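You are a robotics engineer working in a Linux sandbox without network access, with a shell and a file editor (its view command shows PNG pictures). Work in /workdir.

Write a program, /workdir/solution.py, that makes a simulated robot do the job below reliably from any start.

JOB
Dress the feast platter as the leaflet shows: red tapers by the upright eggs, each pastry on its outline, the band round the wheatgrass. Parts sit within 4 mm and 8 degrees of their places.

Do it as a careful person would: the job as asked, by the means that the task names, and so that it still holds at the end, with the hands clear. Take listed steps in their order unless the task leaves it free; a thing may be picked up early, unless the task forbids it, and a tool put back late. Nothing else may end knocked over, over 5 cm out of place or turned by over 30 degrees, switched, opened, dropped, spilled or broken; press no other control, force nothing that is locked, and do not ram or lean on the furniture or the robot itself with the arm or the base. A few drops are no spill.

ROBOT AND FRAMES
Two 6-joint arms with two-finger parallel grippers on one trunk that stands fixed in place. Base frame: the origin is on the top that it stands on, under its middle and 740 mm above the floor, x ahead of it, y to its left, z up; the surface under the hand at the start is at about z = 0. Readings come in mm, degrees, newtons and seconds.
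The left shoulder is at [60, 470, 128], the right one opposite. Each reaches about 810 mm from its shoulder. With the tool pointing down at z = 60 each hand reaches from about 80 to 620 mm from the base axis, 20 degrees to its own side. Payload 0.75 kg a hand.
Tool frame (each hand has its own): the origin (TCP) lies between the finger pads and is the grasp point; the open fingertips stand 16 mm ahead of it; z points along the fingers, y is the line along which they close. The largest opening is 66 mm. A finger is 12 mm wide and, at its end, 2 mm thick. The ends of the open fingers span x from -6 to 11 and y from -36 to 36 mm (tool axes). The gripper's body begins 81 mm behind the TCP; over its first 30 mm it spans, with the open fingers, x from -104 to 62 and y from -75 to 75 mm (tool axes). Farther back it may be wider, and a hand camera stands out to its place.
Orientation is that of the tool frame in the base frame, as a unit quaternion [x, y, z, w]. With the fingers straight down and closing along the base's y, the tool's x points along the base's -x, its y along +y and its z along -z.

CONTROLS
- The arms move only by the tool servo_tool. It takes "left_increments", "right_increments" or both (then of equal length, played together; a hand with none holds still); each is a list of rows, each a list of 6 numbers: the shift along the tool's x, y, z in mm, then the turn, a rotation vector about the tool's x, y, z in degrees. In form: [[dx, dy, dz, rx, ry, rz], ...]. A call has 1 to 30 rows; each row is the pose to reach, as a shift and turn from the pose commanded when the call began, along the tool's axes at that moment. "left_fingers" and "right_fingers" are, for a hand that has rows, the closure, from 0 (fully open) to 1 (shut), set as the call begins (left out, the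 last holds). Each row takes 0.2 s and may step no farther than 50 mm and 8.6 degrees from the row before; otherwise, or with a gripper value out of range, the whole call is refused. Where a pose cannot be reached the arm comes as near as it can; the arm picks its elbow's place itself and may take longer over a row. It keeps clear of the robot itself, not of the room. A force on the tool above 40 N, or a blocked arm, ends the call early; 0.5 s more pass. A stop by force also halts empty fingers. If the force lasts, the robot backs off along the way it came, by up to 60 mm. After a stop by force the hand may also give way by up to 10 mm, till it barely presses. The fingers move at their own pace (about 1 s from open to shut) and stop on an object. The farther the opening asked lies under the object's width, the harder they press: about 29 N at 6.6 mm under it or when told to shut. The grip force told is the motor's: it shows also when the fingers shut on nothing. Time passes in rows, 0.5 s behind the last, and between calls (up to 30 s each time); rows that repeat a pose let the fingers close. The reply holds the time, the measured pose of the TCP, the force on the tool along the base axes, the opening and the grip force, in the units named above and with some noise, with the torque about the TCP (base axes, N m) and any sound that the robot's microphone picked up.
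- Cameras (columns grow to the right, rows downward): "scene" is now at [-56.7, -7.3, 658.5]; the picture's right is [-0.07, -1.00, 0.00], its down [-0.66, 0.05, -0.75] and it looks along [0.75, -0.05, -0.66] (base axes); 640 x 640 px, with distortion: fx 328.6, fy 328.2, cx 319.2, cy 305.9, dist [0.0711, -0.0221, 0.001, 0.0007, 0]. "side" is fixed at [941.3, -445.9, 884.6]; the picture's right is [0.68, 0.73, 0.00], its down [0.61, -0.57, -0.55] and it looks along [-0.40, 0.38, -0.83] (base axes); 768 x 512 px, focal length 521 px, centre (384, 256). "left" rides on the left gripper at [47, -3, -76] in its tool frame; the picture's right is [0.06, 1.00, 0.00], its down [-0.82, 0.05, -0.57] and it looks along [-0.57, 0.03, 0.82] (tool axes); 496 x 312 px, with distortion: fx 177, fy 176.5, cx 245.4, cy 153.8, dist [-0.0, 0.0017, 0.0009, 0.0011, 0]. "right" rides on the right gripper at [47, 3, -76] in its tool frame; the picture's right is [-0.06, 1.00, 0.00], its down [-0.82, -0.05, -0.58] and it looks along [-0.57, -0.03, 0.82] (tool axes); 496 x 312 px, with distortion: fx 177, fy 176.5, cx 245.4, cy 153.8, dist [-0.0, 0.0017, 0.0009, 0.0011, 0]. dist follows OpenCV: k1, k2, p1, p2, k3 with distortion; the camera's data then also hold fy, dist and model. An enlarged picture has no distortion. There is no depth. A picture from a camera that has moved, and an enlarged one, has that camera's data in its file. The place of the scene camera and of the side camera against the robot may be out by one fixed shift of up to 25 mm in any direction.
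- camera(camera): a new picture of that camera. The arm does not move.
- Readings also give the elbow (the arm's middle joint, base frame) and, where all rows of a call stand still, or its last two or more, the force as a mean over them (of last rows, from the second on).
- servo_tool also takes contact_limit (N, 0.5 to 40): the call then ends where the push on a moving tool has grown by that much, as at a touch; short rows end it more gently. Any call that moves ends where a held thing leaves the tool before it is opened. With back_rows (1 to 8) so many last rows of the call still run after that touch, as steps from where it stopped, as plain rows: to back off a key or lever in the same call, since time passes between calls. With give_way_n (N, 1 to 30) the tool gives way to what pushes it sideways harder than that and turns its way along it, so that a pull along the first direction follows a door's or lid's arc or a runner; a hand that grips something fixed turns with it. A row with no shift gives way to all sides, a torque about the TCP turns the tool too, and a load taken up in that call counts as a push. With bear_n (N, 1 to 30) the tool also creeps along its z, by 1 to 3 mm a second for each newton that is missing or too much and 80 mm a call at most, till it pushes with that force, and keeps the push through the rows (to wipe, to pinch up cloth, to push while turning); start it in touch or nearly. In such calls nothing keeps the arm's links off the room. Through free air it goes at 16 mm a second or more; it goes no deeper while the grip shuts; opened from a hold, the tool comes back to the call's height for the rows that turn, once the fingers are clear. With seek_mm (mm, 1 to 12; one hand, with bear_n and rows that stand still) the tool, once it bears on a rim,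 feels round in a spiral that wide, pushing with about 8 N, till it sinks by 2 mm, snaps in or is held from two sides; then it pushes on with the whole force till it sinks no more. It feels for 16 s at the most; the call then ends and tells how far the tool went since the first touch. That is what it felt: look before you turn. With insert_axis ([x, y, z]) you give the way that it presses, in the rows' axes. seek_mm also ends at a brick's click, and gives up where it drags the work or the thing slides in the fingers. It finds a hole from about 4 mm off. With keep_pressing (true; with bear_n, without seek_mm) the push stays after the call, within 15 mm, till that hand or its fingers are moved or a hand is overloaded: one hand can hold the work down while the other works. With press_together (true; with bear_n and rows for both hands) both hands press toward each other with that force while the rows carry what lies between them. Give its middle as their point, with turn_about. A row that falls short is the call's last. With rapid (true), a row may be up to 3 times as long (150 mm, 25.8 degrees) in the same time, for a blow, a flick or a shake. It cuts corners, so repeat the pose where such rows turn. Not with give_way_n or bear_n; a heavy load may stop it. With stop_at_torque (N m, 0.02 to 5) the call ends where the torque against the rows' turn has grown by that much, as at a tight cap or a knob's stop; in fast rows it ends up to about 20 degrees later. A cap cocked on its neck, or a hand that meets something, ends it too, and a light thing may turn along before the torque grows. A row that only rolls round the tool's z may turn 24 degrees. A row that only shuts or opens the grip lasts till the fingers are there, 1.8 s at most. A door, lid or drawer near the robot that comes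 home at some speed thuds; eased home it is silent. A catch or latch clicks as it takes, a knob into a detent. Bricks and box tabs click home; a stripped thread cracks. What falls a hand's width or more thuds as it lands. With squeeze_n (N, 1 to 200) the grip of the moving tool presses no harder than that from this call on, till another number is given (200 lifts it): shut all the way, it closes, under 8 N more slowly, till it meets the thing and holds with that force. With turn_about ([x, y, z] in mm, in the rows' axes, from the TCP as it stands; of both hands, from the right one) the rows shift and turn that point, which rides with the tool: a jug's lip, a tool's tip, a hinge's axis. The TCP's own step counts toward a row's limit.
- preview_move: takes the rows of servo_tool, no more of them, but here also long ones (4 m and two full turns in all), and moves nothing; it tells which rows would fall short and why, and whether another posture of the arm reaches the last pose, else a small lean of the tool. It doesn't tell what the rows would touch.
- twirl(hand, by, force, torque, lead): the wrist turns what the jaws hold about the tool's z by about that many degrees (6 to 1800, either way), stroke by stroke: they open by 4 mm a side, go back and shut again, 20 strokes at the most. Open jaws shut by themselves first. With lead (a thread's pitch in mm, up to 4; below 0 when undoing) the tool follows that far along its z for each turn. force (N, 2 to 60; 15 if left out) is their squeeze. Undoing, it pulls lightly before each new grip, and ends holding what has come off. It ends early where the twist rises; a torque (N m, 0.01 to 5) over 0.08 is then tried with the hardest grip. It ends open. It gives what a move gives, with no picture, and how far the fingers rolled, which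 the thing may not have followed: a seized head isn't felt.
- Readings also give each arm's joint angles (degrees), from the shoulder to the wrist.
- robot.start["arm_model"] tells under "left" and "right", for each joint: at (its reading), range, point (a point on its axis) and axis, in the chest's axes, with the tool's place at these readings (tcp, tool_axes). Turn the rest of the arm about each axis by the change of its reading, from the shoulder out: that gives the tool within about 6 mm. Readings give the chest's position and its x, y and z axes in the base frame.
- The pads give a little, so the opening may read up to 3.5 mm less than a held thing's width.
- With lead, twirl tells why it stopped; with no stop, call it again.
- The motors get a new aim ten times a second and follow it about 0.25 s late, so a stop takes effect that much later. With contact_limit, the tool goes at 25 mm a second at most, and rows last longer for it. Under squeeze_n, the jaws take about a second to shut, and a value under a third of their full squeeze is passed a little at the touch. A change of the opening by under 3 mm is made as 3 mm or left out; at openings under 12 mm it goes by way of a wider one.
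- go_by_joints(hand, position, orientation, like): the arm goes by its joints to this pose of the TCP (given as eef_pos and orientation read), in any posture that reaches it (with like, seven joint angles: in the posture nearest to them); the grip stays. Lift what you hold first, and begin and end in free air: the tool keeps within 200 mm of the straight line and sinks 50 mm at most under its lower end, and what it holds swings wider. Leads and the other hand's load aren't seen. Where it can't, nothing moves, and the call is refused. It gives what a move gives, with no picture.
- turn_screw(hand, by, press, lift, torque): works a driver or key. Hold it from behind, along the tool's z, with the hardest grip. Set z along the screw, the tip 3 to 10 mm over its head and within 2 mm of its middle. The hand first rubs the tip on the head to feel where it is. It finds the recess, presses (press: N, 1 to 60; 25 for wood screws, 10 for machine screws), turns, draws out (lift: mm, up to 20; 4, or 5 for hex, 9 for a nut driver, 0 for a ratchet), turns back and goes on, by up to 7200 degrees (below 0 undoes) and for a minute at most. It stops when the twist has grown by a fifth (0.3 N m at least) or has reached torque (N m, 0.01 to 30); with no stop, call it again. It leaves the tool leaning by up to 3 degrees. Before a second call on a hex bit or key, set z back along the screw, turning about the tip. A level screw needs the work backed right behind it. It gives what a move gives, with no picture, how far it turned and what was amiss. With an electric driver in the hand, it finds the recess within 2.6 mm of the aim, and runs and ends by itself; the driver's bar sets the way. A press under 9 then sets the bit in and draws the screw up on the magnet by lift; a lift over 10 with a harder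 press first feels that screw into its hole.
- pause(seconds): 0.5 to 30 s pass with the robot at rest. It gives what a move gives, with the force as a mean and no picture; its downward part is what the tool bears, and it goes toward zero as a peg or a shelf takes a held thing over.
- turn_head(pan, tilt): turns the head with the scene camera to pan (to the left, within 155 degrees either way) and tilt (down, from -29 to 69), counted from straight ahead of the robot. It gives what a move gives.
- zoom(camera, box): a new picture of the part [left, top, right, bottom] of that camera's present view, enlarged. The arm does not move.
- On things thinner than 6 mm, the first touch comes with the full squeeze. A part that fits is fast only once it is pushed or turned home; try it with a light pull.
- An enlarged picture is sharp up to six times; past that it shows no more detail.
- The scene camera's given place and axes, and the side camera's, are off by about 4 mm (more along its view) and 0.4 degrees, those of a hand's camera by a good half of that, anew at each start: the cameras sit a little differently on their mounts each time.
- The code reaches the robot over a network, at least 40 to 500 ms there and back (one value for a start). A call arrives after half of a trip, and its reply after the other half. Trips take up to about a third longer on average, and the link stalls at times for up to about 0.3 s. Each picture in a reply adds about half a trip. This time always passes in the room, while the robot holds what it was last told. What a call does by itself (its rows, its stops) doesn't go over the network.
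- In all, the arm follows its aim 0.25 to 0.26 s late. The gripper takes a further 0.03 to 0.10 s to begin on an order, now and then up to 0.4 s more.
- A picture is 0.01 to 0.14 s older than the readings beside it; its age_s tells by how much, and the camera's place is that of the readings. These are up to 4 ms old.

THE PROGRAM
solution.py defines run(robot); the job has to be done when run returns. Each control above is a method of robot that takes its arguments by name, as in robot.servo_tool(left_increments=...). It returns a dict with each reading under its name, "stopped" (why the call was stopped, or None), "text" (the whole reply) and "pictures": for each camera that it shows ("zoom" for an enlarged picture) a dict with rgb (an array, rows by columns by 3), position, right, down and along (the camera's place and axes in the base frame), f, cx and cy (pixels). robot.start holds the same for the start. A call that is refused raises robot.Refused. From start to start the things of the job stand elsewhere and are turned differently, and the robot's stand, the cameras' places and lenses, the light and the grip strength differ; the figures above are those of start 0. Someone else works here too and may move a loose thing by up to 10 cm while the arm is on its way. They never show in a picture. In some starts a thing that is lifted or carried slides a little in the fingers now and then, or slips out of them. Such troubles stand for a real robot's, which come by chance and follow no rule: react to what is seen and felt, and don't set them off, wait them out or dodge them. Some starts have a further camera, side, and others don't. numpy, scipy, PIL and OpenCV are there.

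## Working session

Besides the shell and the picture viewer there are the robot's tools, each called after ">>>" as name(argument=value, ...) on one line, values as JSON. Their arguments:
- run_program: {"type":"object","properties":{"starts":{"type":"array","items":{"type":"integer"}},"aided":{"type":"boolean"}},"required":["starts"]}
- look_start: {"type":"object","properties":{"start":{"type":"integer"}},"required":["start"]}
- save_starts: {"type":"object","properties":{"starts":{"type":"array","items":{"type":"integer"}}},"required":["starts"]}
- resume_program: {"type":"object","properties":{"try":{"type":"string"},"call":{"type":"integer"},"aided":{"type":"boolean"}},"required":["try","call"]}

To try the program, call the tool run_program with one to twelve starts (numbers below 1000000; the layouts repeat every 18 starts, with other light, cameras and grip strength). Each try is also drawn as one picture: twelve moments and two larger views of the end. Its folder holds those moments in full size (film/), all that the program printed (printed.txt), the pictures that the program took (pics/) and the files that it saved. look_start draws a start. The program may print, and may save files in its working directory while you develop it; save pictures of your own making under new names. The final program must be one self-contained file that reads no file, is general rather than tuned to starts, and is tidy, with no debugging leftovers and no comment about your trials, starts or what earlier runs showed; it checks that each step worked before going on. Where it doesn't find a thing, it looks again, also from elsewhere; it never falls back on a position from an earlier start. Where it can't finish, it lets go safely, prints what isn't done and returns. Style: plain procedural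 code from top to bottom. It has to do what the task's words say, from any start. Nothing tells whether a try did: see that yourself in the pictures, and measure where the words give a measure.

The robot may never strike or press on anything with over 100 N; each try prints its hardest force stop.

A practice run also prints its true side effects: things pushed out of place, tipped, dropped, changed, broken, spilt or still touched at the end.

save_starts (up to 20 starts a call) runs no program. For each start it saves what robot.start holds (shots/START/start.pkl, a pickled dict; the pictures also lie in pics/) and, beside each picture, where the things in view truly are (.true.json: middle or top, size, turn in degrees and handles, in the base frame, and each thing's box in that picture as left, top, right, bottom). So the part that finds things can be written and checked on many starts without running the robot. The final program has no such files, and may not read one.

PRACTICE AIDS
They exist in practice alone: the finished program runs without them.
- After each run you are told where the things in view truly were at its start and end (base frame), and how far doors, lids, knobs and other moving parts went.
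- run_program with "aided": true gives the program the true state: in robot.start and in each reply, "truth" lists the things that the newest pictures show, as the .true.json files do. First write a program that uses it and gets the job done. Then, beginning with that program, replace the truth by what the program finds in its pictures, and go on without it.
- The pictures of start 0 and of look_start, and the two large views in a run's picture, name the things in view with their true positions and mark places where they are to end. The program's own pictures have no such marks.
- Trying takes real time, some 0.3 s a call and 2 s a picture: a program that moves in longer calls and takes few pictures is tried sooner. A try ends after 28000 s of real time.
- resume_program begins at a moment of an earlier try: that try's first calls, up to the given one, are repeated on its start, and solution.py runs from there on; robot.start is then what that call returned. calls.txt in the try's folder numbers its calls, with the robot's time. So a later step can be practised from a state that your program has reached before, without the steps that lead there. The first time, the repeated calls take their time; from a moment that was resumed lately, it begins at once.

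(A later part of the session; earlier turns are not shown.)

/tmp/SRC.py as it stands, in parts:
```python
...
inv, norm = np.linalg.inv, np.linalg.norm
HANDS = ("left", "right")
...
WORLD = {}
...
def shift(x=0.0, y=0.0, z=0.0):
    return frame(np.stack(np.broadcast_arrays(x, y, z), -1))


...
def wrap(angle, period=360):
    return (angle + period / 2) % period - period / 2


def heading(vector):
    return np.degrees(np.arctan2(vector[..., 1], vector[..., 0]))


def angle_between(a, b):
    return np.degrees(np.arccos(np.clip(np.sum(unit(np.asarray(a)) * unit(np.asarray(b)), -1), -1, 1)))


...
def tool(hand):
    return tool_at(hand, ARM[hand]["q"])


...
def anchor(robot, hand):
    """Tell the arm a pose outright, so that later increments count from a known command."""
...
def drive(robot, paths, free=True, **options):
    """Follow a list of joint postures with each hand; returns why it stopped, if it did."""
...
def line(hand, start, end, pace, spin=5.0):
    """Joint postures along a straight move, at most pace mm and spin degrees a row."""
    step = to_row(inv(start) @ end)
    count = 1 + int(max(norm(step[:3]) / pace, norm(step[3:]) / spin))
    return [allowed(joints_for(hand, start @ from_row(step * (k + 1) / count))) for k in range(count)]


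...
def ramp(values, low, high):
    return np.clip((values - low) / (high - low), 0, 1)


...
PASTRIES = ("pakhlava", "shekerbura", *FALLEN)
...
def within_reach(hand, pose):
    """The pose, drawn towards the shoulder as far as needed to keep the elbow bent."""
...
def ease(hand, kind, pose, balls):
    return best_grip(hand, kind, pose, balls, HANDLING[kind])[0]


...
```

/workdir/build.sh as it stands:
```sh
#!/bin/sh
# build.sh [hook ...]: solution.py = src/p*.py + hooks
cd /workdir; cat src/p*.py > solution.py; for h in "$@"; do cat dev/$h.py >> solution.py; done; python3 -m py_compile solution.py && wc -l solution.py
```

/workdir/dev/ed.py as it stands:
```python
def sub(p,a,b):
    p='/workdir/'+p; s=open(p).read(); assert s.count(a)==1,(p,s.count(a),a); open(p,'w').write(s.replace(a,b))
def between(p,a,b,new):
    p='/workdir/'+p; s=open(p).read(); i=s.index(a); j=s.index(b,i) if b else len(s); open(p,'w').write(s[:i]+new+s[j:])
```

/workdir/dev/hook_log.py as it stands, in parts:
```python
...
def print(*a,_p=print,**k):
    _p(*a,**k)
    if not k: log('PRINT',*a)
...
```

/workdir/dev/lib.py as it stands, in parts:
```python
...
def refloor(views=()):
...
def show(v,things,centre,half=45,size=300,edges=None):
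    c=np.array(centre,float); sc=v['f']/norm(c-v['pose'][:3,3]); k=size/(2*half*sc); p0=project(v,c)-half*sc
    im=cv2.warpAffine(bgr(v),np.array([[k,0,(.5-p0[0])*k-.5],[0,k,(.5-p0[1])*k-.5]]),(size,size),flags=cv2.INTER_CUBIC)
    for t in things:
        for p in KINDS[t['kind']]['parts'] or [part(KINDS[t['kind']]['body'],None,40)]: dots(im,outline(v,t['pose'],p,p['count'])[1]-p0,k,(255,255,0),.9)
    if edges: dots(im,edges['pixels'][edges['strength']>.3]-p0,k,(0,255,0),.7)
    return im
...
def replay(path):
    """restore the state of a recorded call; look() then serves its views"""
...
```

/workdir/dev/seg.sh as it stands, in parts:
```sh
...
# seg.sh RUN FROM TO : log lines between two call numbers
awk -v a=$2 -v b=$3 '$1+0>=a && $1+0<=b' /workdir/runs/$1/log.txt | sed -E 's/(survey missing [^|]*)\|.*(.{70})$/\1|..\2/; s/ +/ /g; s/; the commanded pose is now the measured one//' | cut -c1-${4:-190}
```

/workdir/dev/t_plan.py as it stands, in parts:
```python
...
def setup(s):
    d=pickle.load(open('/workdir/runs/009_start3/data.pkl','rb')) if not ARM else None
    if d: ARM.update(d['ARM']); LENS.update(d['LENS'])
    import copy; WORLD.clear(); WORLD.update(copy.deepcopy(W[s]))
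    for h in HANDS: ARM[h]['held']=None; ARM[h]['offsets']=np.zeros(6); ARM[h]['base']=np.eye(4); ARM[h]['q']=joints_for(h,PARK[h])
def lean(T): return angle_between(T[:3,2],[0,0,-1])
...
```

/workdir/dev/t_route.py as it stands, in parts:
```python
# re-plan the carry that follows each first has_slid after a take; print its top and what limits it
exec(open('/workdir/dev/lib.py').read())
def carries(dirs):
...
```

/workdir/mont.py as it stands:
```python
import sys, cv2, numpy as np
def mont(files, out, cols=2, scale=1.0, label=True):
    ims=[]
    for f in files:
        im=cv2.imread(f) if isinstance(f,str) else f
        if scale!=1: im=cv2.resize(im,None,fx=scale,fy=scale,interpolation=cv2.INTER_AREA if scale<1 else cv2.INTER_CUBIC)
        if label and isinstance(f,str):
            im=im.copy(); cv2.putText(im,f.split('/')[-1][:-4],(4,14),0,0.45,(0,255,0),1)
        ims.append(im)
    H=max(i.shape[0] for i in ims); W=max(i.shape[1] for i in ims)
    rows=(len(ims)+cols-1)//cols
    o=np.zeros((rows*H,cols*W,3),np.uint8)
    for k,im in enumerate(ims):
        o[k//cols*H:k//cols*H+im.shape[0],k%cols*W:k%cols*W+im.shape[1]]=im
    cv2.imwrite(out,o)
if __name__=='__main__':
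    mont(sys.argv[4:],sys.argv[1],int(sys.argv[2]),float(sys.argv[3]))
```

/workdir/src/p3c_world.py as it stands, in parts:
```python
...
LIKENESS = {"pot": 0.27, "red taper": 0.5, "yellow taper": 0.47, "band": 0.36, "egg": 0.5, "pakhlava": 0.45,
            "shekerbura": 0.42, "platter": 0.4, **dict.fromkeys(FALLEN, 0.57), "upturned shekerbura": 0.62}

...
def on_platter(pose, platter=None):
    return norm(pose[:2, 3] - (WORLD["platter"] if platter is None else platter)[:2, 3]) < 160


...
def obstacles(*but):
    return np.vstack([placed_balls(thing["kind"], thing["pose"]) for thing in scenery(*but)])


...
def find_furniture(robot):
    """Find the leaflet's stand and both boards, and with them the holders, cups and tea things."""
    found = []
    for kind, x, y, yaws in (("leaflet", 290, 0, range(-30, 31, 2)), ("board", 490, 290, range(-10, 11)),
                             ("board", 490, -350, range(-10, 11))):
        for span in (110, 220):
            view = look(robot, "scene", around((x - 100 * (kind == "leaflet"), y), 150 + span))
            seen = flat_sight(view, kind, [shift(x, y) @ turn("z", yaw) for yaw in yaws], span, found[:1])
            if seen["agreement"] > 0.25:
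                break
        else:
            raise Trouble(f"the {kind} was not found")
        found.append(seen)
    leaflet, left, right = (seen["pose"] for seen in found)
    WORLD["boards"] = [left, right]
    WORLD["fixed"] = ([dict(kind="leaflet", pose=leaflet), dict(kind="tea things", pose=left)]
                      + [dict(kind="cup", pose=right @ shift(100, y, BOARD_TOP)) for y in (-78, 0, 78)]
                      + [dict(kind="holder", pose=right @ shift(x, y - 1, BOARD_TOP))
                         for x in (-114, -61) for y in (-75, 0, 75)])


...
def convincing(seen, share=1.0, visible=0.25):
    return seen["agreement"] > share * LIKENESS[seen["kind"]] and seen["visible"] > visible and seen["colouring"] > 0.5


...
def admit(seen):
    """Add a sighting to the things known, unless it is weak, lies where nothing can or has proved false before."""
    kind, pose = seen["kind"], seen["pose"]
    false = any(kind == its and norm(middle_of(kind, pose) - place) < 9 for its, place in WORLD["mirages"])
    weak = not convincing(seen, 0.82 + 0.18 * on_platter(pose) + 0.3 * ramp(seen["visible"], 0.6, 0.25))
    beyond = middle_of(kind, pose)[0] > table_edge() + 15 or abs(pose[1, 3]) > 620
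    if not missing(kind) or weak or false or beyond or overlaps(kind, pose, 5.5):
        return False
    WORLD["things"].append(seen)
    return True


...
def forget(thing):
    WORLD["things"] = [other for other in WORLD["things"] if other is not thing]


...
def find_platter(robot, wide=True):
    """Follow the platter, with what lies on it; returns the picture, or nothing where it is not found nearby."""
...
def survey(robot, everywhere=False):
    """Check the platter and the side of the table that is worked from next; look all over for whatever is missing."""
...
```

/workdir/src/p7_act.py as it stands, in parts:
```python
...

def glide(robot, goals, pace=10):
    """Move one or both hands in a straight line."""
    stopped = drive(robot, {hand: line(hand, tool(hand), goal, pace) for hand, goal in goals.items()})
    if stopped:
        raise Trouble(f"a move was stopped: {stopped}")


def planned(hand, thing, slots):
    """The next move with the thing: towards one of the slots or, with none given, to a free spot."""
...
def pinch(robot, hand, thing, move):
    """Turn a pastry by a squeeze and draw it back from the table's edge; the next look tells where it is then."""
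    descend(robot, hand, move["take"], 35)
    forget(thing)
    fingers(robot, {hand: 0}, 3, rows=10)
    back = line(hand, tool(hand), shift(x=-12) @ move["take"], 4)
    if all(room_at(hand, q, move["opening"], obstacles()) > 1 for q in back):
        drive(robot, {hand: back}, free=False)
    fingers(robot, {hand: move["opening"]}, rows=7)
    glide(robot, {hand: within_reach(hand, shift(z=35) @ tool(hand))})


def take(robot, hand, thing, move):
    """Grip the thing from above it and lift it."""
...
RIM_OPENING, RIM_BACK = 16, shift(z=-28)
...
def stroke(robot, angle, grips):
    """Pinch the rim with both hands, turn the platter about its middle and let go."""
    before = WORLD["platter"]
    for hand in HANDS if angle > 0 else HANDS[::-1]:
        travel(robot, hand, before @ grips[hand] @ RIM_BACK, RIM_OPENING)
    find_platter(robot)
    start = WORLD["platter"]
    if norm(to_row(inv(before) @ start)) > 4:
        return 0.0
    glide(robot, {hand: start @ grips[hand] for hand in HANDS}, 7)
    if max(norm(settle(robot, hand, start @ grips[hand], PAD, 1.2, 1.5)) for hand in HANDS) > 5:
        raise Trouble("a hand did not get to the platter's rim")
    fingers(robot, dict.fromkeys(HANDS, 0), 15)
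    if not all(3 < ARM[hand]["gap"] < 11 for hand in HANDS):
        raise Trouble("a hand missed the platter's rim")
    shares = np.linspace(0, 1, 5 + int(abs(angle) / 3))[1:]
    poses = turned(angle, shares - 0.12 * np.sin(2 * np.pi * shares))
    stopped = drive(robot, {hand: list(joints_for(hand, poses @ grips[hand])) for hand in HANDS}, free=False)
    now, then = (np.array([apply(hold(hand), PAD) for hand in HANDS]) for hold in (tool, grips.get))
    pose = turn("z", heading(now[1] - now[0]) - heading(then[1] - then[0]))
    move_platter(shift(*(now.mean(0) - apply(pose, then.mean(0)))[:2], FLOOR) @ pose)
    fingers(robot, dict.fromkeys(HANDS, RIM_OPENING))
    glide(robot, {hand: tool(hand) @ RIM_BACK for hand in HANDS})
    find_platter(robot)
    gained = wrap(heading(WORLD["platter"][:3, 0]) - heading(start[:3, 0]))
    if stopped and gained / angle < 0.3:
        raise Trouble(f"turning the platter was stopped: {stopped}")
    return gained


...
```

```bash
cd /workdir && cat > /tmp/t2.py <<'E'
exec(open('/workdir/dev/lib.py').read())
_adm=admit
def admit(seen):
    r=_adm(seen)
    if seen['kind']=='shekerbura': print('  ',r,seen['kind'],seen['pose'][:3,3],'yaw %.0f tilt %.0f a %.2f vis %.2f col %.2f'%(heading(seen['pose'][:3,0]),angle_between(seen['pose'][:3,2],[0,0,1]),seen['agreement'],seen['visible'],seen['colouring']),flush=True)
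    return r
r=replay(sorted(glob.glob('runs/017_start6/rec*_survey.pkl'))[0]); survey(None,True)
T=[t for t in WORLD['things'] if t['kind'] in PASTRIES]
v=T[-1]['view']; cv2.imwrite('/tmp/o.png',show(v,T,[540,290,10],220,900))
E
python3 /tmp/t2.py; for s in 0 3 6 7 11 14 17; do awk '/ADVANCE \(.shek/{f=1} f' runs/017_start$s/log.txt | grep -o "held.*gap" | grep -oE "[ls][0-9]\.[0-9]+" | tr '\n' ' '; echo; done
```

```text
   False shekerbura [648.8 -32.    5.3] yaw -2 tilt 0 a 0.10 vis 1.00 col 0.00
   False shekerbura [462.2  76.9   4.8] yaw 122 tilt 0 a 0.03 vis 1.00 col 0.00
   False shekerbura [ 462.5 -136.2    4.7] yaw -119 tilt 0 a 0.05 vis 1.00 col 0.00
   True shekerbura [629.  295.1   9.9] yaw -8 tilt 1 a 0.81 vis 1.00 col 1.00
   True shekerbura [678.4 378.7   4.2] yaw 72 tilt 10 a 0.73 vis 1.00 col 1.00
   False shekerbura [379.6 331.3   9.9] yaw -121 tilt 1 a 0.15 vis 0.86 col 0.96
   True shekerbura [384.5 268.3  10. ] yaw -120 tilt 1 a 0.35 vis 0.76 col 0.83
l0.74 s0.72 l0.85 s0.70 l0.85 l0.86 l0.81 s0.12 l0.84 s0.79 l0.84 l0.83 l0.45 s0.91 l0.46 s0.72 l0.44 l0.56 l0.57 l0.42 l0.53 l0.54 l0.78 s0.66 l0.80 s0.29 l0.77 l0.77 
l0.83 s0.68 l0.84 s0.38 l0.82 l0.81 l0.81 s0.18 l0.72 s0.72 l0.78 l0.79 l0.46 s0.76 l0.54 s0.70 l0.45 l0.48 l0.55 l0.45 l0.54 l0.54 l0.63 s0.00 l0.60 s0.39 l0.61 l0.61 s0.82 l0.61 l0.67 
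l0.84 s0.45 l0.86 s0.57 l0.88 l0.87 l0.82 s0.62 l0.49 s0.28 l0.69 l0.69 s0.66 l0.79 l0.77 l0.53 s0.72 l0.39 s0.28 l0.61 l0.60 s0.79 l0.61 l0.59 l0.37 s0.52 l0.50 l0.53 s0.79 l0.47 s0.59 l0.46 l0.41 s0.69 l0.46 l0.51 l0.51 l0.54 l0.56 l0.56 l0.77 s0.60 l0.82 s0.79 l0.83 l0.84 
l0.81 s0.44 l0.85 s0.39 l0.82 l0.84 s0.47 l0.80 l0.81 l0.74 s0.71 l0.80 s0.66 l0.81 l0.83 l0.29 s0.48 l0.33 l0.32 s0.52 l0.23 s0.67 l0.26 l0.27 s0.70 l0.29 l0.29 l0.29 l0.31 l0.33 l0.32 l0.71 s0.08 l0.65 s0.00 l0.81 l0.84 
l0.63 s0.75 l0.74 s0.57 l0.76 l0.75 l0.77 s0.03 l0.82 s0.54 l0.82 l0.86 l0.79 s0.31 l0.80 s0.79 l0.82 l0.85 
l0.74 s0.72 l0.74 s0.77 l0.75 l0.73 l0.73 s0.63 l0.88 s0.63 l0.85 l0.84 l0.47 s0.16 l0.52 l0.50 s0.37 l0.40 s0.63 l0.43 l0.43 s0.66 l0.42 l0.46 l0.46 l0.45 l0.48 l0.47 l0.79 s0.64 l0.83 s0.00 l0.81 l0.83 
l0.74 s0.72 l0.88 s0.68 l0.88 l0.84 l0.73 s0.36 l0.78 s0.74 l0.82 l0.85 l0.41 s0.72 l0.47 s0.26 l0.49 l0.49 s0.49 l0.49 l0.50 l0.49 l0.51 l0.52 l0.51 l0.80 s0.25 l0.82 s0.00 l0.83 l0.86 
```

View /tmp/o.png

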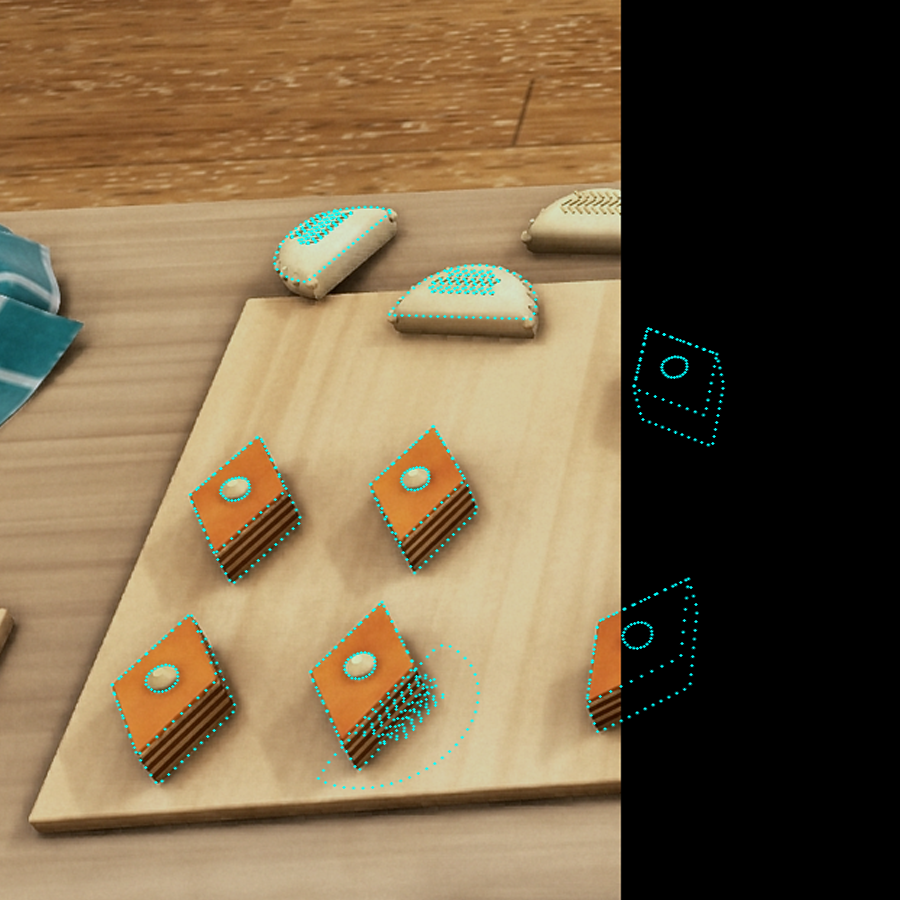

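```bash
cd /workdir && python3 - <<'E'
import sys; sys.path.insert(0,'dev')
from ed import *
sub('src/p3c_world.py','''    weak = not convincing(seen, 0.82 + 0.18 * on_platter(pose) + 0.3 * ramp(seen["visible"], 0.6, 0.25))
''','''    share = 1.1 if kind == "shekerbura" else 1.0 if on_platter(pose) else 0.82
    weak = not convincing(seen, share + 0.3 * ramp(seen["visible"], 0.6, 0.25))
''')
E
for s in 3 6 10 12 14; do echo == $s; grep -n -B7 -A5 -E "missed the platter|platter was stopped|STOPPED" runs/017_start$s/log.txt | sed -E 's/(survey missing [^|]*)\|.*/\1/; s/ +/ /g' | cut -c1-200 | head -45; done
```

```text
== 3
386- 609/242 1231s lower 1.5 True [-0.3 0.6 0.6] 0.2 deg
387- 610/242 1234s fingers {'left': (53.2, 52.9, 0.0)}
388- 615/244 1244s survey missing {} 
389- 615/244 1244s ADVANCE ('pakhlava',) doubt 0.0
390- 620/245 1262s settle [-0.8 -0.2 -0.4] n 1 F [-5.7 5.1 -1.3]
391- 620/245 1262s settle [-0.6 -0.3 -0.7] n 0 F [-2. -0.7 1.7]
392- 621/245 1264s fingers {'left': (0.0, 6.5, 16.7), 'right': (0.0, 8.4, 14.6)}
393: 622/245 1270s STOPPED stopped in row 20 (right hand): the held thing left the tool; the commanded pose is now the measured one
394- 623/245 1272s fingers {'left': (16.0, 16.2, 0.1), 'right': (16.0, 15.9, 0.1)}
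395- 625/246 1274s platter moved [ 0.1 -4.4 1.4]
396- 625/246 1274s stroke -45 got -41.5 centre [ 7.2 -0.5] [(130, 14), (282, 28)]
397- 634/247 1290s settle [ 1.4 -0.2 0.6] n 5 F [ 2.8 -4.3 -3.2]
398- 639/247 1296s settle [2.1 1.2 3. ] n 5 F [ 6.5 3.7 -1.2]
399- 640/247 1299s fingers {'left': (0.0, 7.0, 17.7), 'right': (0.0, 6.5, 17.5)}
400: 641/247 1301s STOPPED stopped in row 4 (right hand): the held thing left the tool; the commanded pose is now the measured one
401- 642/247 1304s fingers {'left': (16.0, 16.2, 0.0), 'right': (16.0, 14.9, 0.0)}
402- 644/248 1305s platter moved [-1.1 -2.9 1.7]
403: 644/248 1305s PRINT Trouble: turning the platter was stopped: stopped in row 4 (right hand): the held thing left the tool; the commanded pose is now the measured one
404- 645/248 1308s fingers {'left': (26.2, 26.2, 0.0)}
405- 648/248 1316s fingers {'right': (25.9, 25.9, 0.1)}
406- 653/251 1322s survey missing {} 
407- 653/251 1322s ADVANCE ('pakhlava',) doubt 1.0
408- 659/252 1342s settle [ 0.7 -0.2 0.9] n 2 F [-0.9 1.5 0.6]
--
500- 800/302 1611s fingers {'left': (0.0, 6.8, 18.5), 'right': (0.0, 9.2, 13.6)}
501- 802/302 1618s fingers {'left': (16.0, 15.7, 0.1), 'right': (16.0, 16.2, 0.0)}
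502- 804/303 1619s platter moved [ 0.5 -0.1 0.4]
503- 804/303 1619s stroke -45 got -43.5 centre [-3.9 -0.3] [(129, 28), (273, 28)]
504- 809/304 1634s settle [-0.3 0.1 -0.6] n 1 F [-4.3 5.5 -0.2]
505- 810/304 1635s settle [-0.4 -0.5 0.6] n 1 F [-8.3 -2.5 1.3]
506- 811/304 1638s fingers {'left': (0.0, 5.9, 18.8), 'right': (0.0, 7.3, 16.3)}
507: 812/304 1640s STOPPED stopped in row 6 (right hand): the held thing left the tool; the commanded pose is now the measured one
508- 813/304 1642s fingers {'left': (16.0, 15.9, 0.0), 'right': (16.0, 15.9, 0.1)}
509- 815/305 1644s platter moved [1.5 7.5 2.5]
510: 815/305 1644s PRINT Trouble: turning the platter was stopped: stopped in row 6 (right hand): the held thing left the tool; the commanded pose is now the measured one
511- 816/305 1646s fingers {'left': (25.9, 25.9, 0.1)}
512- 819/305 1656s fingers {'right': (25.9, 25.9, 0.0)}
513- 823/307 1662s survey missing {} 
514- 823/307 1662s ADVANCE ('shekerbura',) doubt 1.0
515- 828/308 1680s settle [ 0.4 -0.2 -0.1] n 1 F [-4.9 6.1 -0.4]
--
543- 879/321 1788s fingers {'left': (0.0, 6.2, 17.9), 'right': (0.0, 7.0, 17.2)}
544- 881/321 1794s fingers {'left': (16.0, 15.7, 0.1), 'right': (16.0, 16.2, 0.0)}
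545- 883/322 1796s platter moved [-1.1 0.6 -0.1]
546- 883/322 1796s stroke 32 got 29.2 centre [1.7 6. ] [(104, 14), (248, 28)]
== 6
212- 378/152 747s lower 3 True [ 0.7 -0.6 1.4] 0.0 deg
213- 379/152 750s fingers {'right': (61.0, 61.4, 0.1)}
214- 384/154 760s survey missing {} 
215- 384/154 760s ADVANCE ('egg',) doubt 0.0
216- 390/155 781s settle [ 0.6 -0.1 0.2] n 2 F [ 1.4 -0.9 -0.2]
217- 390/155 781s settle [ 0. -0.7 0.9] n 0 F [-2.2 -1.7 2.6]
218- 391/155 784s fingers {'left': (0.0, 6.0, 16.4), 'right': (0.0, 7.0, 27.4)}
219: 392/155 789s STOPPED stopped in row 21 (right hand): the held thing left the tool; the commanded pose is now the measured one
220- 393/155 791s fingers {'left': (16.0, 16.3, 0.0), 'right': (16.0, 16.1, 0.2)}
221- 395/156 793s platter moved [ 2.6 -0.3 1.4]
222- 395/156 793s stroke -50 got -46.3 centre [ 3.5 -1. ] [(142, 14), (286, 28)]
223- 405/157 817s settle [ 1.7 -1.1 6.3] n 5 F [-5. 7.8 0.4]
224- 410/157 824s settle [1.8 0.9 3.5] n 5 F [ 5.4 1.9 -1.1]
--
352- 612/230 1224s ADVANCE ('pakhlava',) doubt 0.3
353- 612/230 1224s plan pakhlava [412.4 184.4 10.1] ('lean 10 10 open 53.2 53.2 final 1', [[0.7, 0.4], [0.0, 0.0]])
354- 614/231 1232s inspect change [-0.2 0.4 0.3 1.1 0. 0.1] err [-0.1 -0.7 -3.4] tilt 1/0
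355- 614/231 1232s plan pakhlava [412.4 184. 10.4] ('lean 10 10 open 53.2 53.2 final 1', [[0.4, 0.4], [0.0, 0.0]])
356- 616/231 1235s settle [-0.2 0.1 0.5] n 0 F [ 1.7 -1.3 3.3]
357- 617/231 1237s settle [ 0.2 -0.1 0.7] n 0 F [ 1.5 -1.2 3.7]
358- 618/231 1241s fingers {'left': (0.0, 33.4, 3.5)}
359: 619/231 1243s STOPPED stopped in row 6 (left hand): the held thing left the tool; the commanded pose is now the measured one
360- 619/231 1243s PRINT Trouble: a move was stopped: stopped in row 6 (left hand): the held thing left the tool; the commanded pose is now the measured one
361- 620/231 1245s fingers {'left': (0.0, 0.0, 2.7)}
362- 621/231 1247s fingers {'left': (10.0, 10.1, 0.1)}
363- 627/234 1255s admit pakhlava [412.1 184.3 10.1] yaw 151 tilt 1 a 0.86
364- 627/234 1255s survey missing {} 
--
400- 668/252 1330s lower 1.5 True [0. 0.2 0.3] 0.3 deg
401- 669/252 1333s fingers {'left': (53.2, 53.0, 0.0)}
402- 673/254 1341s survey missing {} 
403- 673/254 1341s ADVANCE ('pakhlava',) doubt 0.0
404- 678/255 1359s settle [ 0.1 -0.6 0.1] n 1 F [ 6.7 -3.9 1.2]
405- 678/255 1359s settle [ 0.6 0.5 -1.4] n 0 F [-3.7 -2.7 1.8]
406- 679/255 1362s fingers {'left': (0.0, 7.7, 22.8), 'right': (0.0, 8.6, 15.8)}
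407: 680/255 1365s STOPPED stopped in row 6 (left hand): the held thing left the tool; the commanded pose is now the measured one
408- 681/255 1367s fingers {'left': (16.0, 15.6, 0.0), 'right': (16.0, 16.1, 0.0)}
409- 683/256 1369s platter moved [-1.5 8.4 -4.2]
410: 683/256 1369s PRINT Trouble: turning the platter was stopped: stopped in row 6 (left hand): the held thing left the tool; the commanded pose is now the measured one
411- 684/256 1371s fingers {'left': (26.1, 25.9, 0.0)}
412- 687/256 1380s fingers {'right': (26.1, 26.2, 0.0)}
413- 692/259 1385s survey missing {} 
414- 692/259 1385s ADVANCE ('pakhlava',) doubt 1.0
415- 696/260 1402s settle [0.6 0. 1. ] n 0 F [-12. 6.1 0.3]
416- 699/260 1406s settle [-0.3 0.9 0.5] n 3 F [-3.2 -2.1 -2.6]
== 10
154- 268/116 499s fingers {'left': (0.0, 6.7, 21.9), 'right': (0.0, 5.4, 15.6)}
155- 270/116 506s fingers {'left': (16.0, 15.7, 0.1), 'right': (16.0, 16.3, 0.1)}
156- 272/117 508s platter moved [-0.5 -0.2 -0.5]
157- 272/117 508s stroke 40 got 37.5 centre [ 3.5 -0.1] [(96, 28), (240, 0)]
158- 276/118 518s settle [-0.3 0.5 1.4] n 0 F [-1. 0.7 2.7]
159- 276/118 518s settle [-0.3 -0.1 -0.5] n 0 F [1.1 1.4 3.8]
160- 277/118 520s fingers {'left': (0.0, 6.4, 21.4), 'right': (0.0, 4.8, 15.2)}
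161: 278/118 525s STOPPED stopped in row 19 (left hand): the held thing left the tool; the commanded pose is now the measured one
162- 279/118 527s fingers {'left': (16.0, 16.0, 0.0), 'right': (16.0, 15.4, 0.0)}
163- 281/119 529s platter moved [-1.3 -2.8 -0.6]
164- 281/119 529s stroke 42 got 40.0 centre [ 2.4 -0.3] [(77, 28), (237, 0)]
165- 285/121 539s survey missing {} 
166- 285/121 539s ADVANCE ('red taper', 'yellow taper') doubt 0.3
--
210- 369/145 663s lower 3 True [0.6 0.2 0.2] 0.7 deg
211- 370/145 666s fingers {'right': (61.0, 61.4, 0.1)}
212- 375/148 673s survey missing {} 
213- 375/148 673s ADVANCE ('egg',) doubt 0.0
214- 384/149 698s settle [ 1.4 -0.7 4.5] n 5 F [ 0.7 -0.5 -0.4]
215- 385/149 700s settle [ 0.8 -0.6 0.7] n 1 F [3.8 4.5 1.2]
216- 386/149 702s fingers {'left': (0.0, 0.0, 4.6), 'right': (0.0, 5.4, 15.5)}
217: 386/149 702s PRINT Trouble: a hand missed the platter's rim
218- 387/149 704s fingers {'left': (10.0, 9.9, 0.0)}
219- 390/149 713s fingers {'right': (15.4, 15.4, 0.1)}
220- 397/154 720s survey missing {} 
221- 397/154 720s ADVANCE ('egg',) doubt 1.0
222- 401/155 740s settle [-0. -0.2 -0.3] n 0 F [ 4.4 -2.5 3.9]
--
332- 592/216 1050s lower 1.5 True [ 0.1 0.5 -1.4] 0.4 deg
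333- 593/216 1053s fingers {'left': (42.2, 42.6, 0.1)}
334- 599/219 1063s survey missing {} 
335- 599/219 1063s ADVANCE ('pakhlava',) doubt 0.0
336- 604/220 1084s settle [ 0.1 0.8 -1. ] n 1 F [-5. 5.4 -0.3]
337- 605/220 1086s settle [ 0.5 0.2 -0.9] n 1 F [ 3. 0.7 -1.4]
338- 606/220 1088s fingers {'left': (0.0, 7.0, 18.9), 'right': (0.0, 8.0, 17.6)}
339: 607/220 1090s STOPPED stopped in row 6 (right hand): the held thing left the tool; the commanded pose is now the measured one
340- 608/220 1092s fingers {'left': (16.0, 15.7, 0.0), 'right': (16.0, 16.0, 0.0)}
341- 610/221 1094s platter moved [-4.8 -1.7 2. ]
342: 610/221 1094s PRINT Trouble: turning the platter was stopped: stopped in row 6 (right hand): the held thing left the tool; the commanded pose is now the measured one
343- 611/221 1096s fingers {'left': (25.7, 25.6, 0.1)}
344- 614/221 1105s fingers {'right': (26.0, 25.9, 0.1)}
345- 619/224 1111s survey missing {} 
346- 619/224 1111s ADVANCE ('pakhlava',) doubt 1.0
347- 625/225 1132s settle [1. 0.6 0.2] n 2 F [-2.3 5.2 -0.5]
348- 625/225 1132s settle [-1.1 0.5 -0.8] n 0 F [2.1 0.2 3.3]
== 12
260- 446/213 754s lower 3 True [-0.1 0.1 1.1] 0.2 deg
261- 447/213 756s fingers {'right': (61.0, 61.3, 0.1)}
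262- 451/215 764s survey missing {} 
263- 451/215 764s ADVANCE ('egg',) doubt 0.0
264- 455/216 780s settle [0.9 0.5 1. ] n 0 F [ 3.8 -2.7 2.7]
265- 456/216 781s settle [-1.1 0. -0.9] n 1 F [-3.1 -1.5 -1.5]
266- 457/216 783s fingers {'left': (0.0, 6.5, 20.4), 'right': (0.0, 7.8, 17.2)}
267: 458/216 789s STOPPED stopped in row 23 (right hand): the held thing left the tool; the commanded pose is now the measured one
268- 459/216 791s fingers {'left': (16.0, 16.2, 0.0), 'right': (16.0, 16.0, 0.1)}
269- 461/217 793s platter moved [ 2.9 -2.6 -0.7]
270- 461/217 793s stroke 55 got 52.6 centre [-5.1 3.8] [(85, 14), (229, 28)]
271- 469/218 808s settle [-0.1 0.7 1.4] n 4 F [-9.6 6. -2.3]
272- 474/218 814s settle [ 1.4 -0.7 1.3] n 5 F [ 4.9 4.7 -0.1]
273- 475/218 817s fingers {'left': (0.0, 4.8, 13.3), 'right': (0.0, 6.3, 13.6)}
274: 476/218 819s STOPPED stopped in row 6 (right hand): the held thing left the tool; the commanded pose is now the measured one
275- 477/218 821s fingers {'left': (16.0, 16.4, 0.0), 'right': (16.0, 16.0, 0.1)}
276- 479/219 823s platter moved [ 7. -2. -2.7]
277: 479/219 823s PRINT Trouble: turning the platter was stopped: stopped in row 6 (right hand): the held thing left the tool; the commanded pose is now the measured one
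278- 480/219 825s fingers {'left': (26.4, 26.2, 0.0)}
279- 483/219 834s fingers {'right': (26.0, 26.0, 0.0)}
280- 490/224 840s survey missing {} 
281- 490/224 840s ADVANCE ('egg',) doubt 1.0
282- 495/225 859s settle [-0.6 0.2 -1.3] n 1 F [-10.6 7. -1.1]
--
335- 572/258 988s plan pakhlava [482.5 213.1 10.4] ('lean 6 5 open 53.2 53.2 final 1', [[0.3, 0.5], [0.0, 0.0]])
336- 575/258 993s settle [0.4 0.5 0.4] n 1 F [-6.2 4.6 -1.2]
337- 577/258 995s settle [ 0.7 -0.6 -0.4] n 1 F [-6.6 4.1 -1.7]
338- 578/258 999s fingers {'left': (0.0, 33.6, 2.3)}
339- 581/260 1001s held l0.77/1.0 s0.76/0.4 gap 33.6 moved [-0.1 0.2 0. ] [ 0. -0.3 0.4] err [ 0. -0.2 -3.4] tilt 1/0
340- 581/260 1001s plan pakhlava [481.5 215.1 42.3] ('lean 6 4 open None 47.2 final 1', [[0.0, 0.7], [0.0, 0.0]])
341- 581/260 1001s route 10 rows top 66
342: 582/260 1006s STOPPED stopped in row 9 (left hand): the held thing left the tool; the commanded pose is now the measured one
343- 582/260 1006s PRINT Trouble: the pakhlava slipped out
344- 583/260 1007s fingers {'left': (0.0, 0.0, 0.0)}
345- 584/260 1009s fingers {'left': (10.0, 10.1, 0.0)}
346- 602/275 1018s survey missing {'pakhlava': 1} 
347- 602/275 1018s ADVANCE ('pakhlava',) doubt 1.0
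--
375- 658/301 1137s fingers {'left': (0.0, 7.1, 19.4), 'right': (0.0, 6.5, 18.5)}
376- 660/301 1144s fingers {'left': (16.0, 16.4, 0.1), 'right': (16.0, 16.2, 0.0)}
377- 662/302 1146s platter moved [-0.6 -0.8 0.2]
378- 662/302 1146s stroke -45 got -42.9 centre [-2.9 -3.6] [(127, 28), (279, 28)]
379- 666/303 1158s settle [1. 0.2 0.2] n 0 F [-1.6 2.3 2. ]
380- 666/303 1158s settle [-0.4 -0.4 0.3] n 0 F [-2.9 -0.6 2. ]
381- 667/303 1160s fingers {'left': (0.0, 7.3, 16.9), 'right': (0.0, 7.6, 16.7)}
== 14
284- 473/187 859s held l0.55/1.0 l0.62/1.0 l0.61/1.0 gap 33.2 moved [ 0. -0. 0.] [ 0. -0. 0.] err [-0.4 0.3 -3. ] tilt 0/1
285- 473/187 859s lower 1.5 True [-0. 0.8 -0.7] 0.2 deg
286- 474/187 862s fingers {'left': (47.2, 47.2, 0.2)}
287- 479/190 870s survey missing {} 
288- 479/190 870s ADVANCE ('pakhlava',) doubt 0.0
289- 488/191 896s settle [ 0.7 -0.4 4. ] n 5 F [-7.8 3.6 -1.5]
290- 489/191 897s settle [0.2 0.1 0.4] n 1 F [-4.9 -4.5 -1.5]
291: 490/191 899s STOPPED stopped in row 3 (left hand): the held thing left the tool; the commanded pose is now the measured one
292- 490/191 899s fingers {'left': (0.0, 0.0, 11.3), 'right': (0.0, 5.6, 15.4)}
293: 490/191 899s PRINT Trouble: a hand missed the platter's rim
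294- 491/191 901s fingers {'left': (10.0, 10.1, 0.1)}
295- 494/191 910s fingers {'right': (15.6, 15.7, 0.1)}
296- 499/194 916s survey missing {} 
297- 499/194 916s ADVANCE ('pakhlava',) doubt 1.0
298- 503/195 935s settle [-0.1 -0.4 0.5] n 0 F [-1.4 1. 2.9]
299- 508/195 941s settle [-1. 0.3 -0.1] n 5 F [1.2 1.6 0. ]
300- 509/195 944s fingers {'left': (0.0, 7.3, 21.8), 'right': (0.0, 5.9, 18.6)}
301: 510/195 947s STOPPED stopped in row 11 (left hand): the held thing left the tool; the commanded pose is now the measured one
302- 511/195 949s fingers {'left': (16.0, 15.4, 0.0), 'right': (16.0, 15.7, 0.1)}
303- 513/196 950s platter moved [-16.5 0.9 -5.6]
304- 513/196 950s stroke 50 got 21.5 centre [13.3 -2.8] [(78, 28), (222, 14)]
305- 522/197 964s settle [ 0.4 -0.3 -1.7] n 5 F [11.9 -6.7 -1.9]
306- 527/197 969s settle [0.5 0.3 0.7] n 5 F [ 5.4 5. -1.2]
307- 528/197 972s fingers {'left': (0.0, 7.3, 21.7), 'right': (0.0, 5.9, 20.8)}
308: 529/197 974s STOPPED stopped in row 4 (left hand): the held thing left the tool; the commanded pose is now the measured one
309- 530/197 976s fingers {'left': (16.0, 15.7, 0.1), 'right': (16.0, 15.7, 0.1)}
310- 532/198 977s platter moved [-3.7 -0.8 -1.6]
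311: 532/198 977s PRINT Trouble: turning the platter was stopped: stopped in row 4 (left hand): the held thing left the tool; the commanded pose is now the measured one
312- 533/198 980s fingers {'left': (26.4, 26.2, 0.2)}
313- 536/198 988s fingers {'right': (25.7, 25.9, 0.0)}
314- 541/201 994s survey missing {} 
315- 541/201 994s ADVANCE ('pakhlava',) doubt 2.0
316- 547/202 1014s settle [0.5 0.2 1.3] n 2 F [-2.4 1.9 0.3]
--
364- 621/228 1152s fingers {'left': (0.0, 5.2, 16.0), 'right': (0.0, 5.2, 16.3)}
365- 623/228 1160s fingers {'left': (16.0, 16.4, 0.0), 'right': (16.0, 16.1, 0.0)}
366- 625/229 1161s platter moved [-0.5 -0.5 -0.1]
367- 625/229 1161s stroke 65 got 63.5 centre [-3.6 3.2] [(94, 0), (222, 14)]
368- 634/230 1182s settle [1. 0.8 1.5] n 5 F [-9.2 5.2 -2.1]
369- 635/230 1183s settle [-0.8 0.6 -0.2] n 1 F [-2.8 -2.6 -0.2]
370- 636/230 1185s fingers {'left': (0.0, 4.9, 15.9), 'right': (0.0, 5.9, 15.1)}
371: 637/230 1189s STOPPED stopped in row 12 (left hand): the held thing left the tool; the commanded pose is now the measured one
372- 638/230 1191s fingers {'left': (16.0, 16.1, 0.0), 'right': (16.0, 16.4, 0.1)}
373- 640/231 1192s platter moved [ 5.5 2.8 -1.9]
374- 640/231 1192s stroke 67 got 21.5 centre [ 5.1 -1.4] [(77, 14), (221, 14)]
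```

```bash
cd /workdir && python3 - <<'E'
import sys; sys.path.insert(0,'dev')
from ed import *
sub('src/p7_act.py','''    glide(robot, {hand: tool(hand) @ RIM_BACK for hand in HANDS})
    find_platter(robot)
''','''    glide(robot, {hand: tool(hand) @ RIM_BACK for hand in HANDS}, free=not stopped)
    for hand in HANDS if stopped else ():
        anchor(robot, hand)
    find_platter(robot)
''')
sub('src/p7_act.py','''def glide(robot, goals, pace=10):
    """Move one or both hands in a straight line."""
    stopped = drive(robot, {hand: line(hand, tool(hand), goal, pace) for hand, goal in goals.items()})
''','''def glide(robot, goals, pace=10, free=True):
    """Move one or both hands in a straight line."""
    stopped = drive(robot, {hand: line(hand, tool(hand), goal, pace) for hand, goal in goals.items()}, free)
''')
sub('src/p7_act.py','''    glide(robot, {hand: within_reach(hand, shift(z=35) @ tool(hand))})


def take''','''    glide(robot, {hand: within_reach(hand, shift(z=35) @ tool(hand))}, free=False)
    anchor(robot, hand)


def take''')
E
cat > /tmp/t3.py <<'E'
__name__='x'; exec(open('/workdir/dev/t_plan.py').read())
for s in (3,4,5,6,9,10,12,13,14,15,16):
    setup(s); refloor()
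    for kind in PASTRIES[:2]:
        T=[t for t in WORLD['things'] if t['kind']==kind]
        while T:
            E=[ease('left',kind,t['pose'],obstacles(t)) for t in T]; k=int(np.argmin(E)); t=T.pop(k)
            if E[k]>3.5:
                t0=time.time()
                try: m=planned('left',t,[]); 
                except Trouble as e: m=None
                G=m and inv(t['pose'])@m['take']
                print(s,kind[:3],t['pose'][:3,3],'ease %.1f'%E[k],m and ('put' in m, 'lean %.0f'%lean(m['take']),'axis %.0f roll %.0f'%(wrap(heading(G[:3,1]),180),np.degrees(np.arcsin(G[2,1]))),m['opening'],np.array(m.get('cost',[])).T.tolist()),'%.1fs'%(time.time()-t0),flush=True)
            forget(t)
E
python3 /tmp/t3.py
```

```text
3 she [701.3 226.3  -0.1] ease 5.3 (True, 'lean 40', 'axis -15 roll 5', np.int64(66), [[3.1, 1.4], [2.773518008366493, 2.773518008366493]]) 0.4s
4 she [680.1 331.4   0. ] ease 4.1 (True, 'lean 25', 'axis 15 roll -5', np.int64(66), [[1.9, 0.6], [2.773518008366493, 2.773518008366493]]) 0.4s
5 she [683.7 282.1  -0.4] ease 6.5 (True, 'lean 30', 'axis -30 roll -0', np.int64(66), [[3.1, 0.7], [3.8595041322314048, 3.8595041322314048]]) 0.5s
6 she [695.6 247.9   0.2] ease 5.8 (True, 'lean 35', 'axis 30 roll -5', np.int64(66), [[2.2, 1.1], [4.168146107540046, 4.168146107540046]]) 0.4s
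10 she [704.7 206.8   3.5] ease inf (False, 'lean 55', 'axis 45 roll -0', np.int64(66), []) 0.3s
12 she [633.7 216.6   9.2] ease 6.4 (True, 'lean 43', 'axis 30 roll 5', np.int64(66), [[2.9, 2.4], [4.168146107540046, 4.168146107540046]]) 0.4s
13 she [675.6 239.5   0.2] ease 4.0 (True, 'lean 30', 'axis 15 roll -5', np.int64(55), [[2.0, 0.8], [2.773518008366493, 2.773518008366493]]) 0.4s
14 she [700.8 353.1   0.1] ease 5.9 (True, 'lean 30', 'axis -30 roll 5', np.int64(66), [[2.2, 0.8], [4.168146107540046, 4.168146107540046]]) 0.4s
15 pak [688.5 182.1   0. ] ease 8.0 (True, 'lean 40', 'axis -45 roll -5', np.float64(53.2), [[5.1, 1.4], [3.308641975308642, 3.308641975308642]]) 0.6s
15 she [621.4 200.5   9. ] ease 4.1 (True, 'lean 23', 'axis 0 roll -10', np.int64(55), [[3.3, 0.8], [1.234567901234568, 1.234567901234568]]) 0.7s
15 she [662.3 330.5   0.5] ease inf (True, 'lean 32', 'axis 30 roll -10', np.int64(66), [[2.1, 2.1], [5.094072033465973, 5.094072033465973]]) 1.6s
16 pak [689.4 278.4   0. ] ease 5.4 (True, 'lean 25', 'axis -45 roll -0', np.float64(53.2), [[2.5, 0.5], [3.0, 3.0]]) 0.7s
```

```bash
cd /workdir && ./build.sh hook_log && cp -r src src_019
```

```text
2275 solution.py
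```

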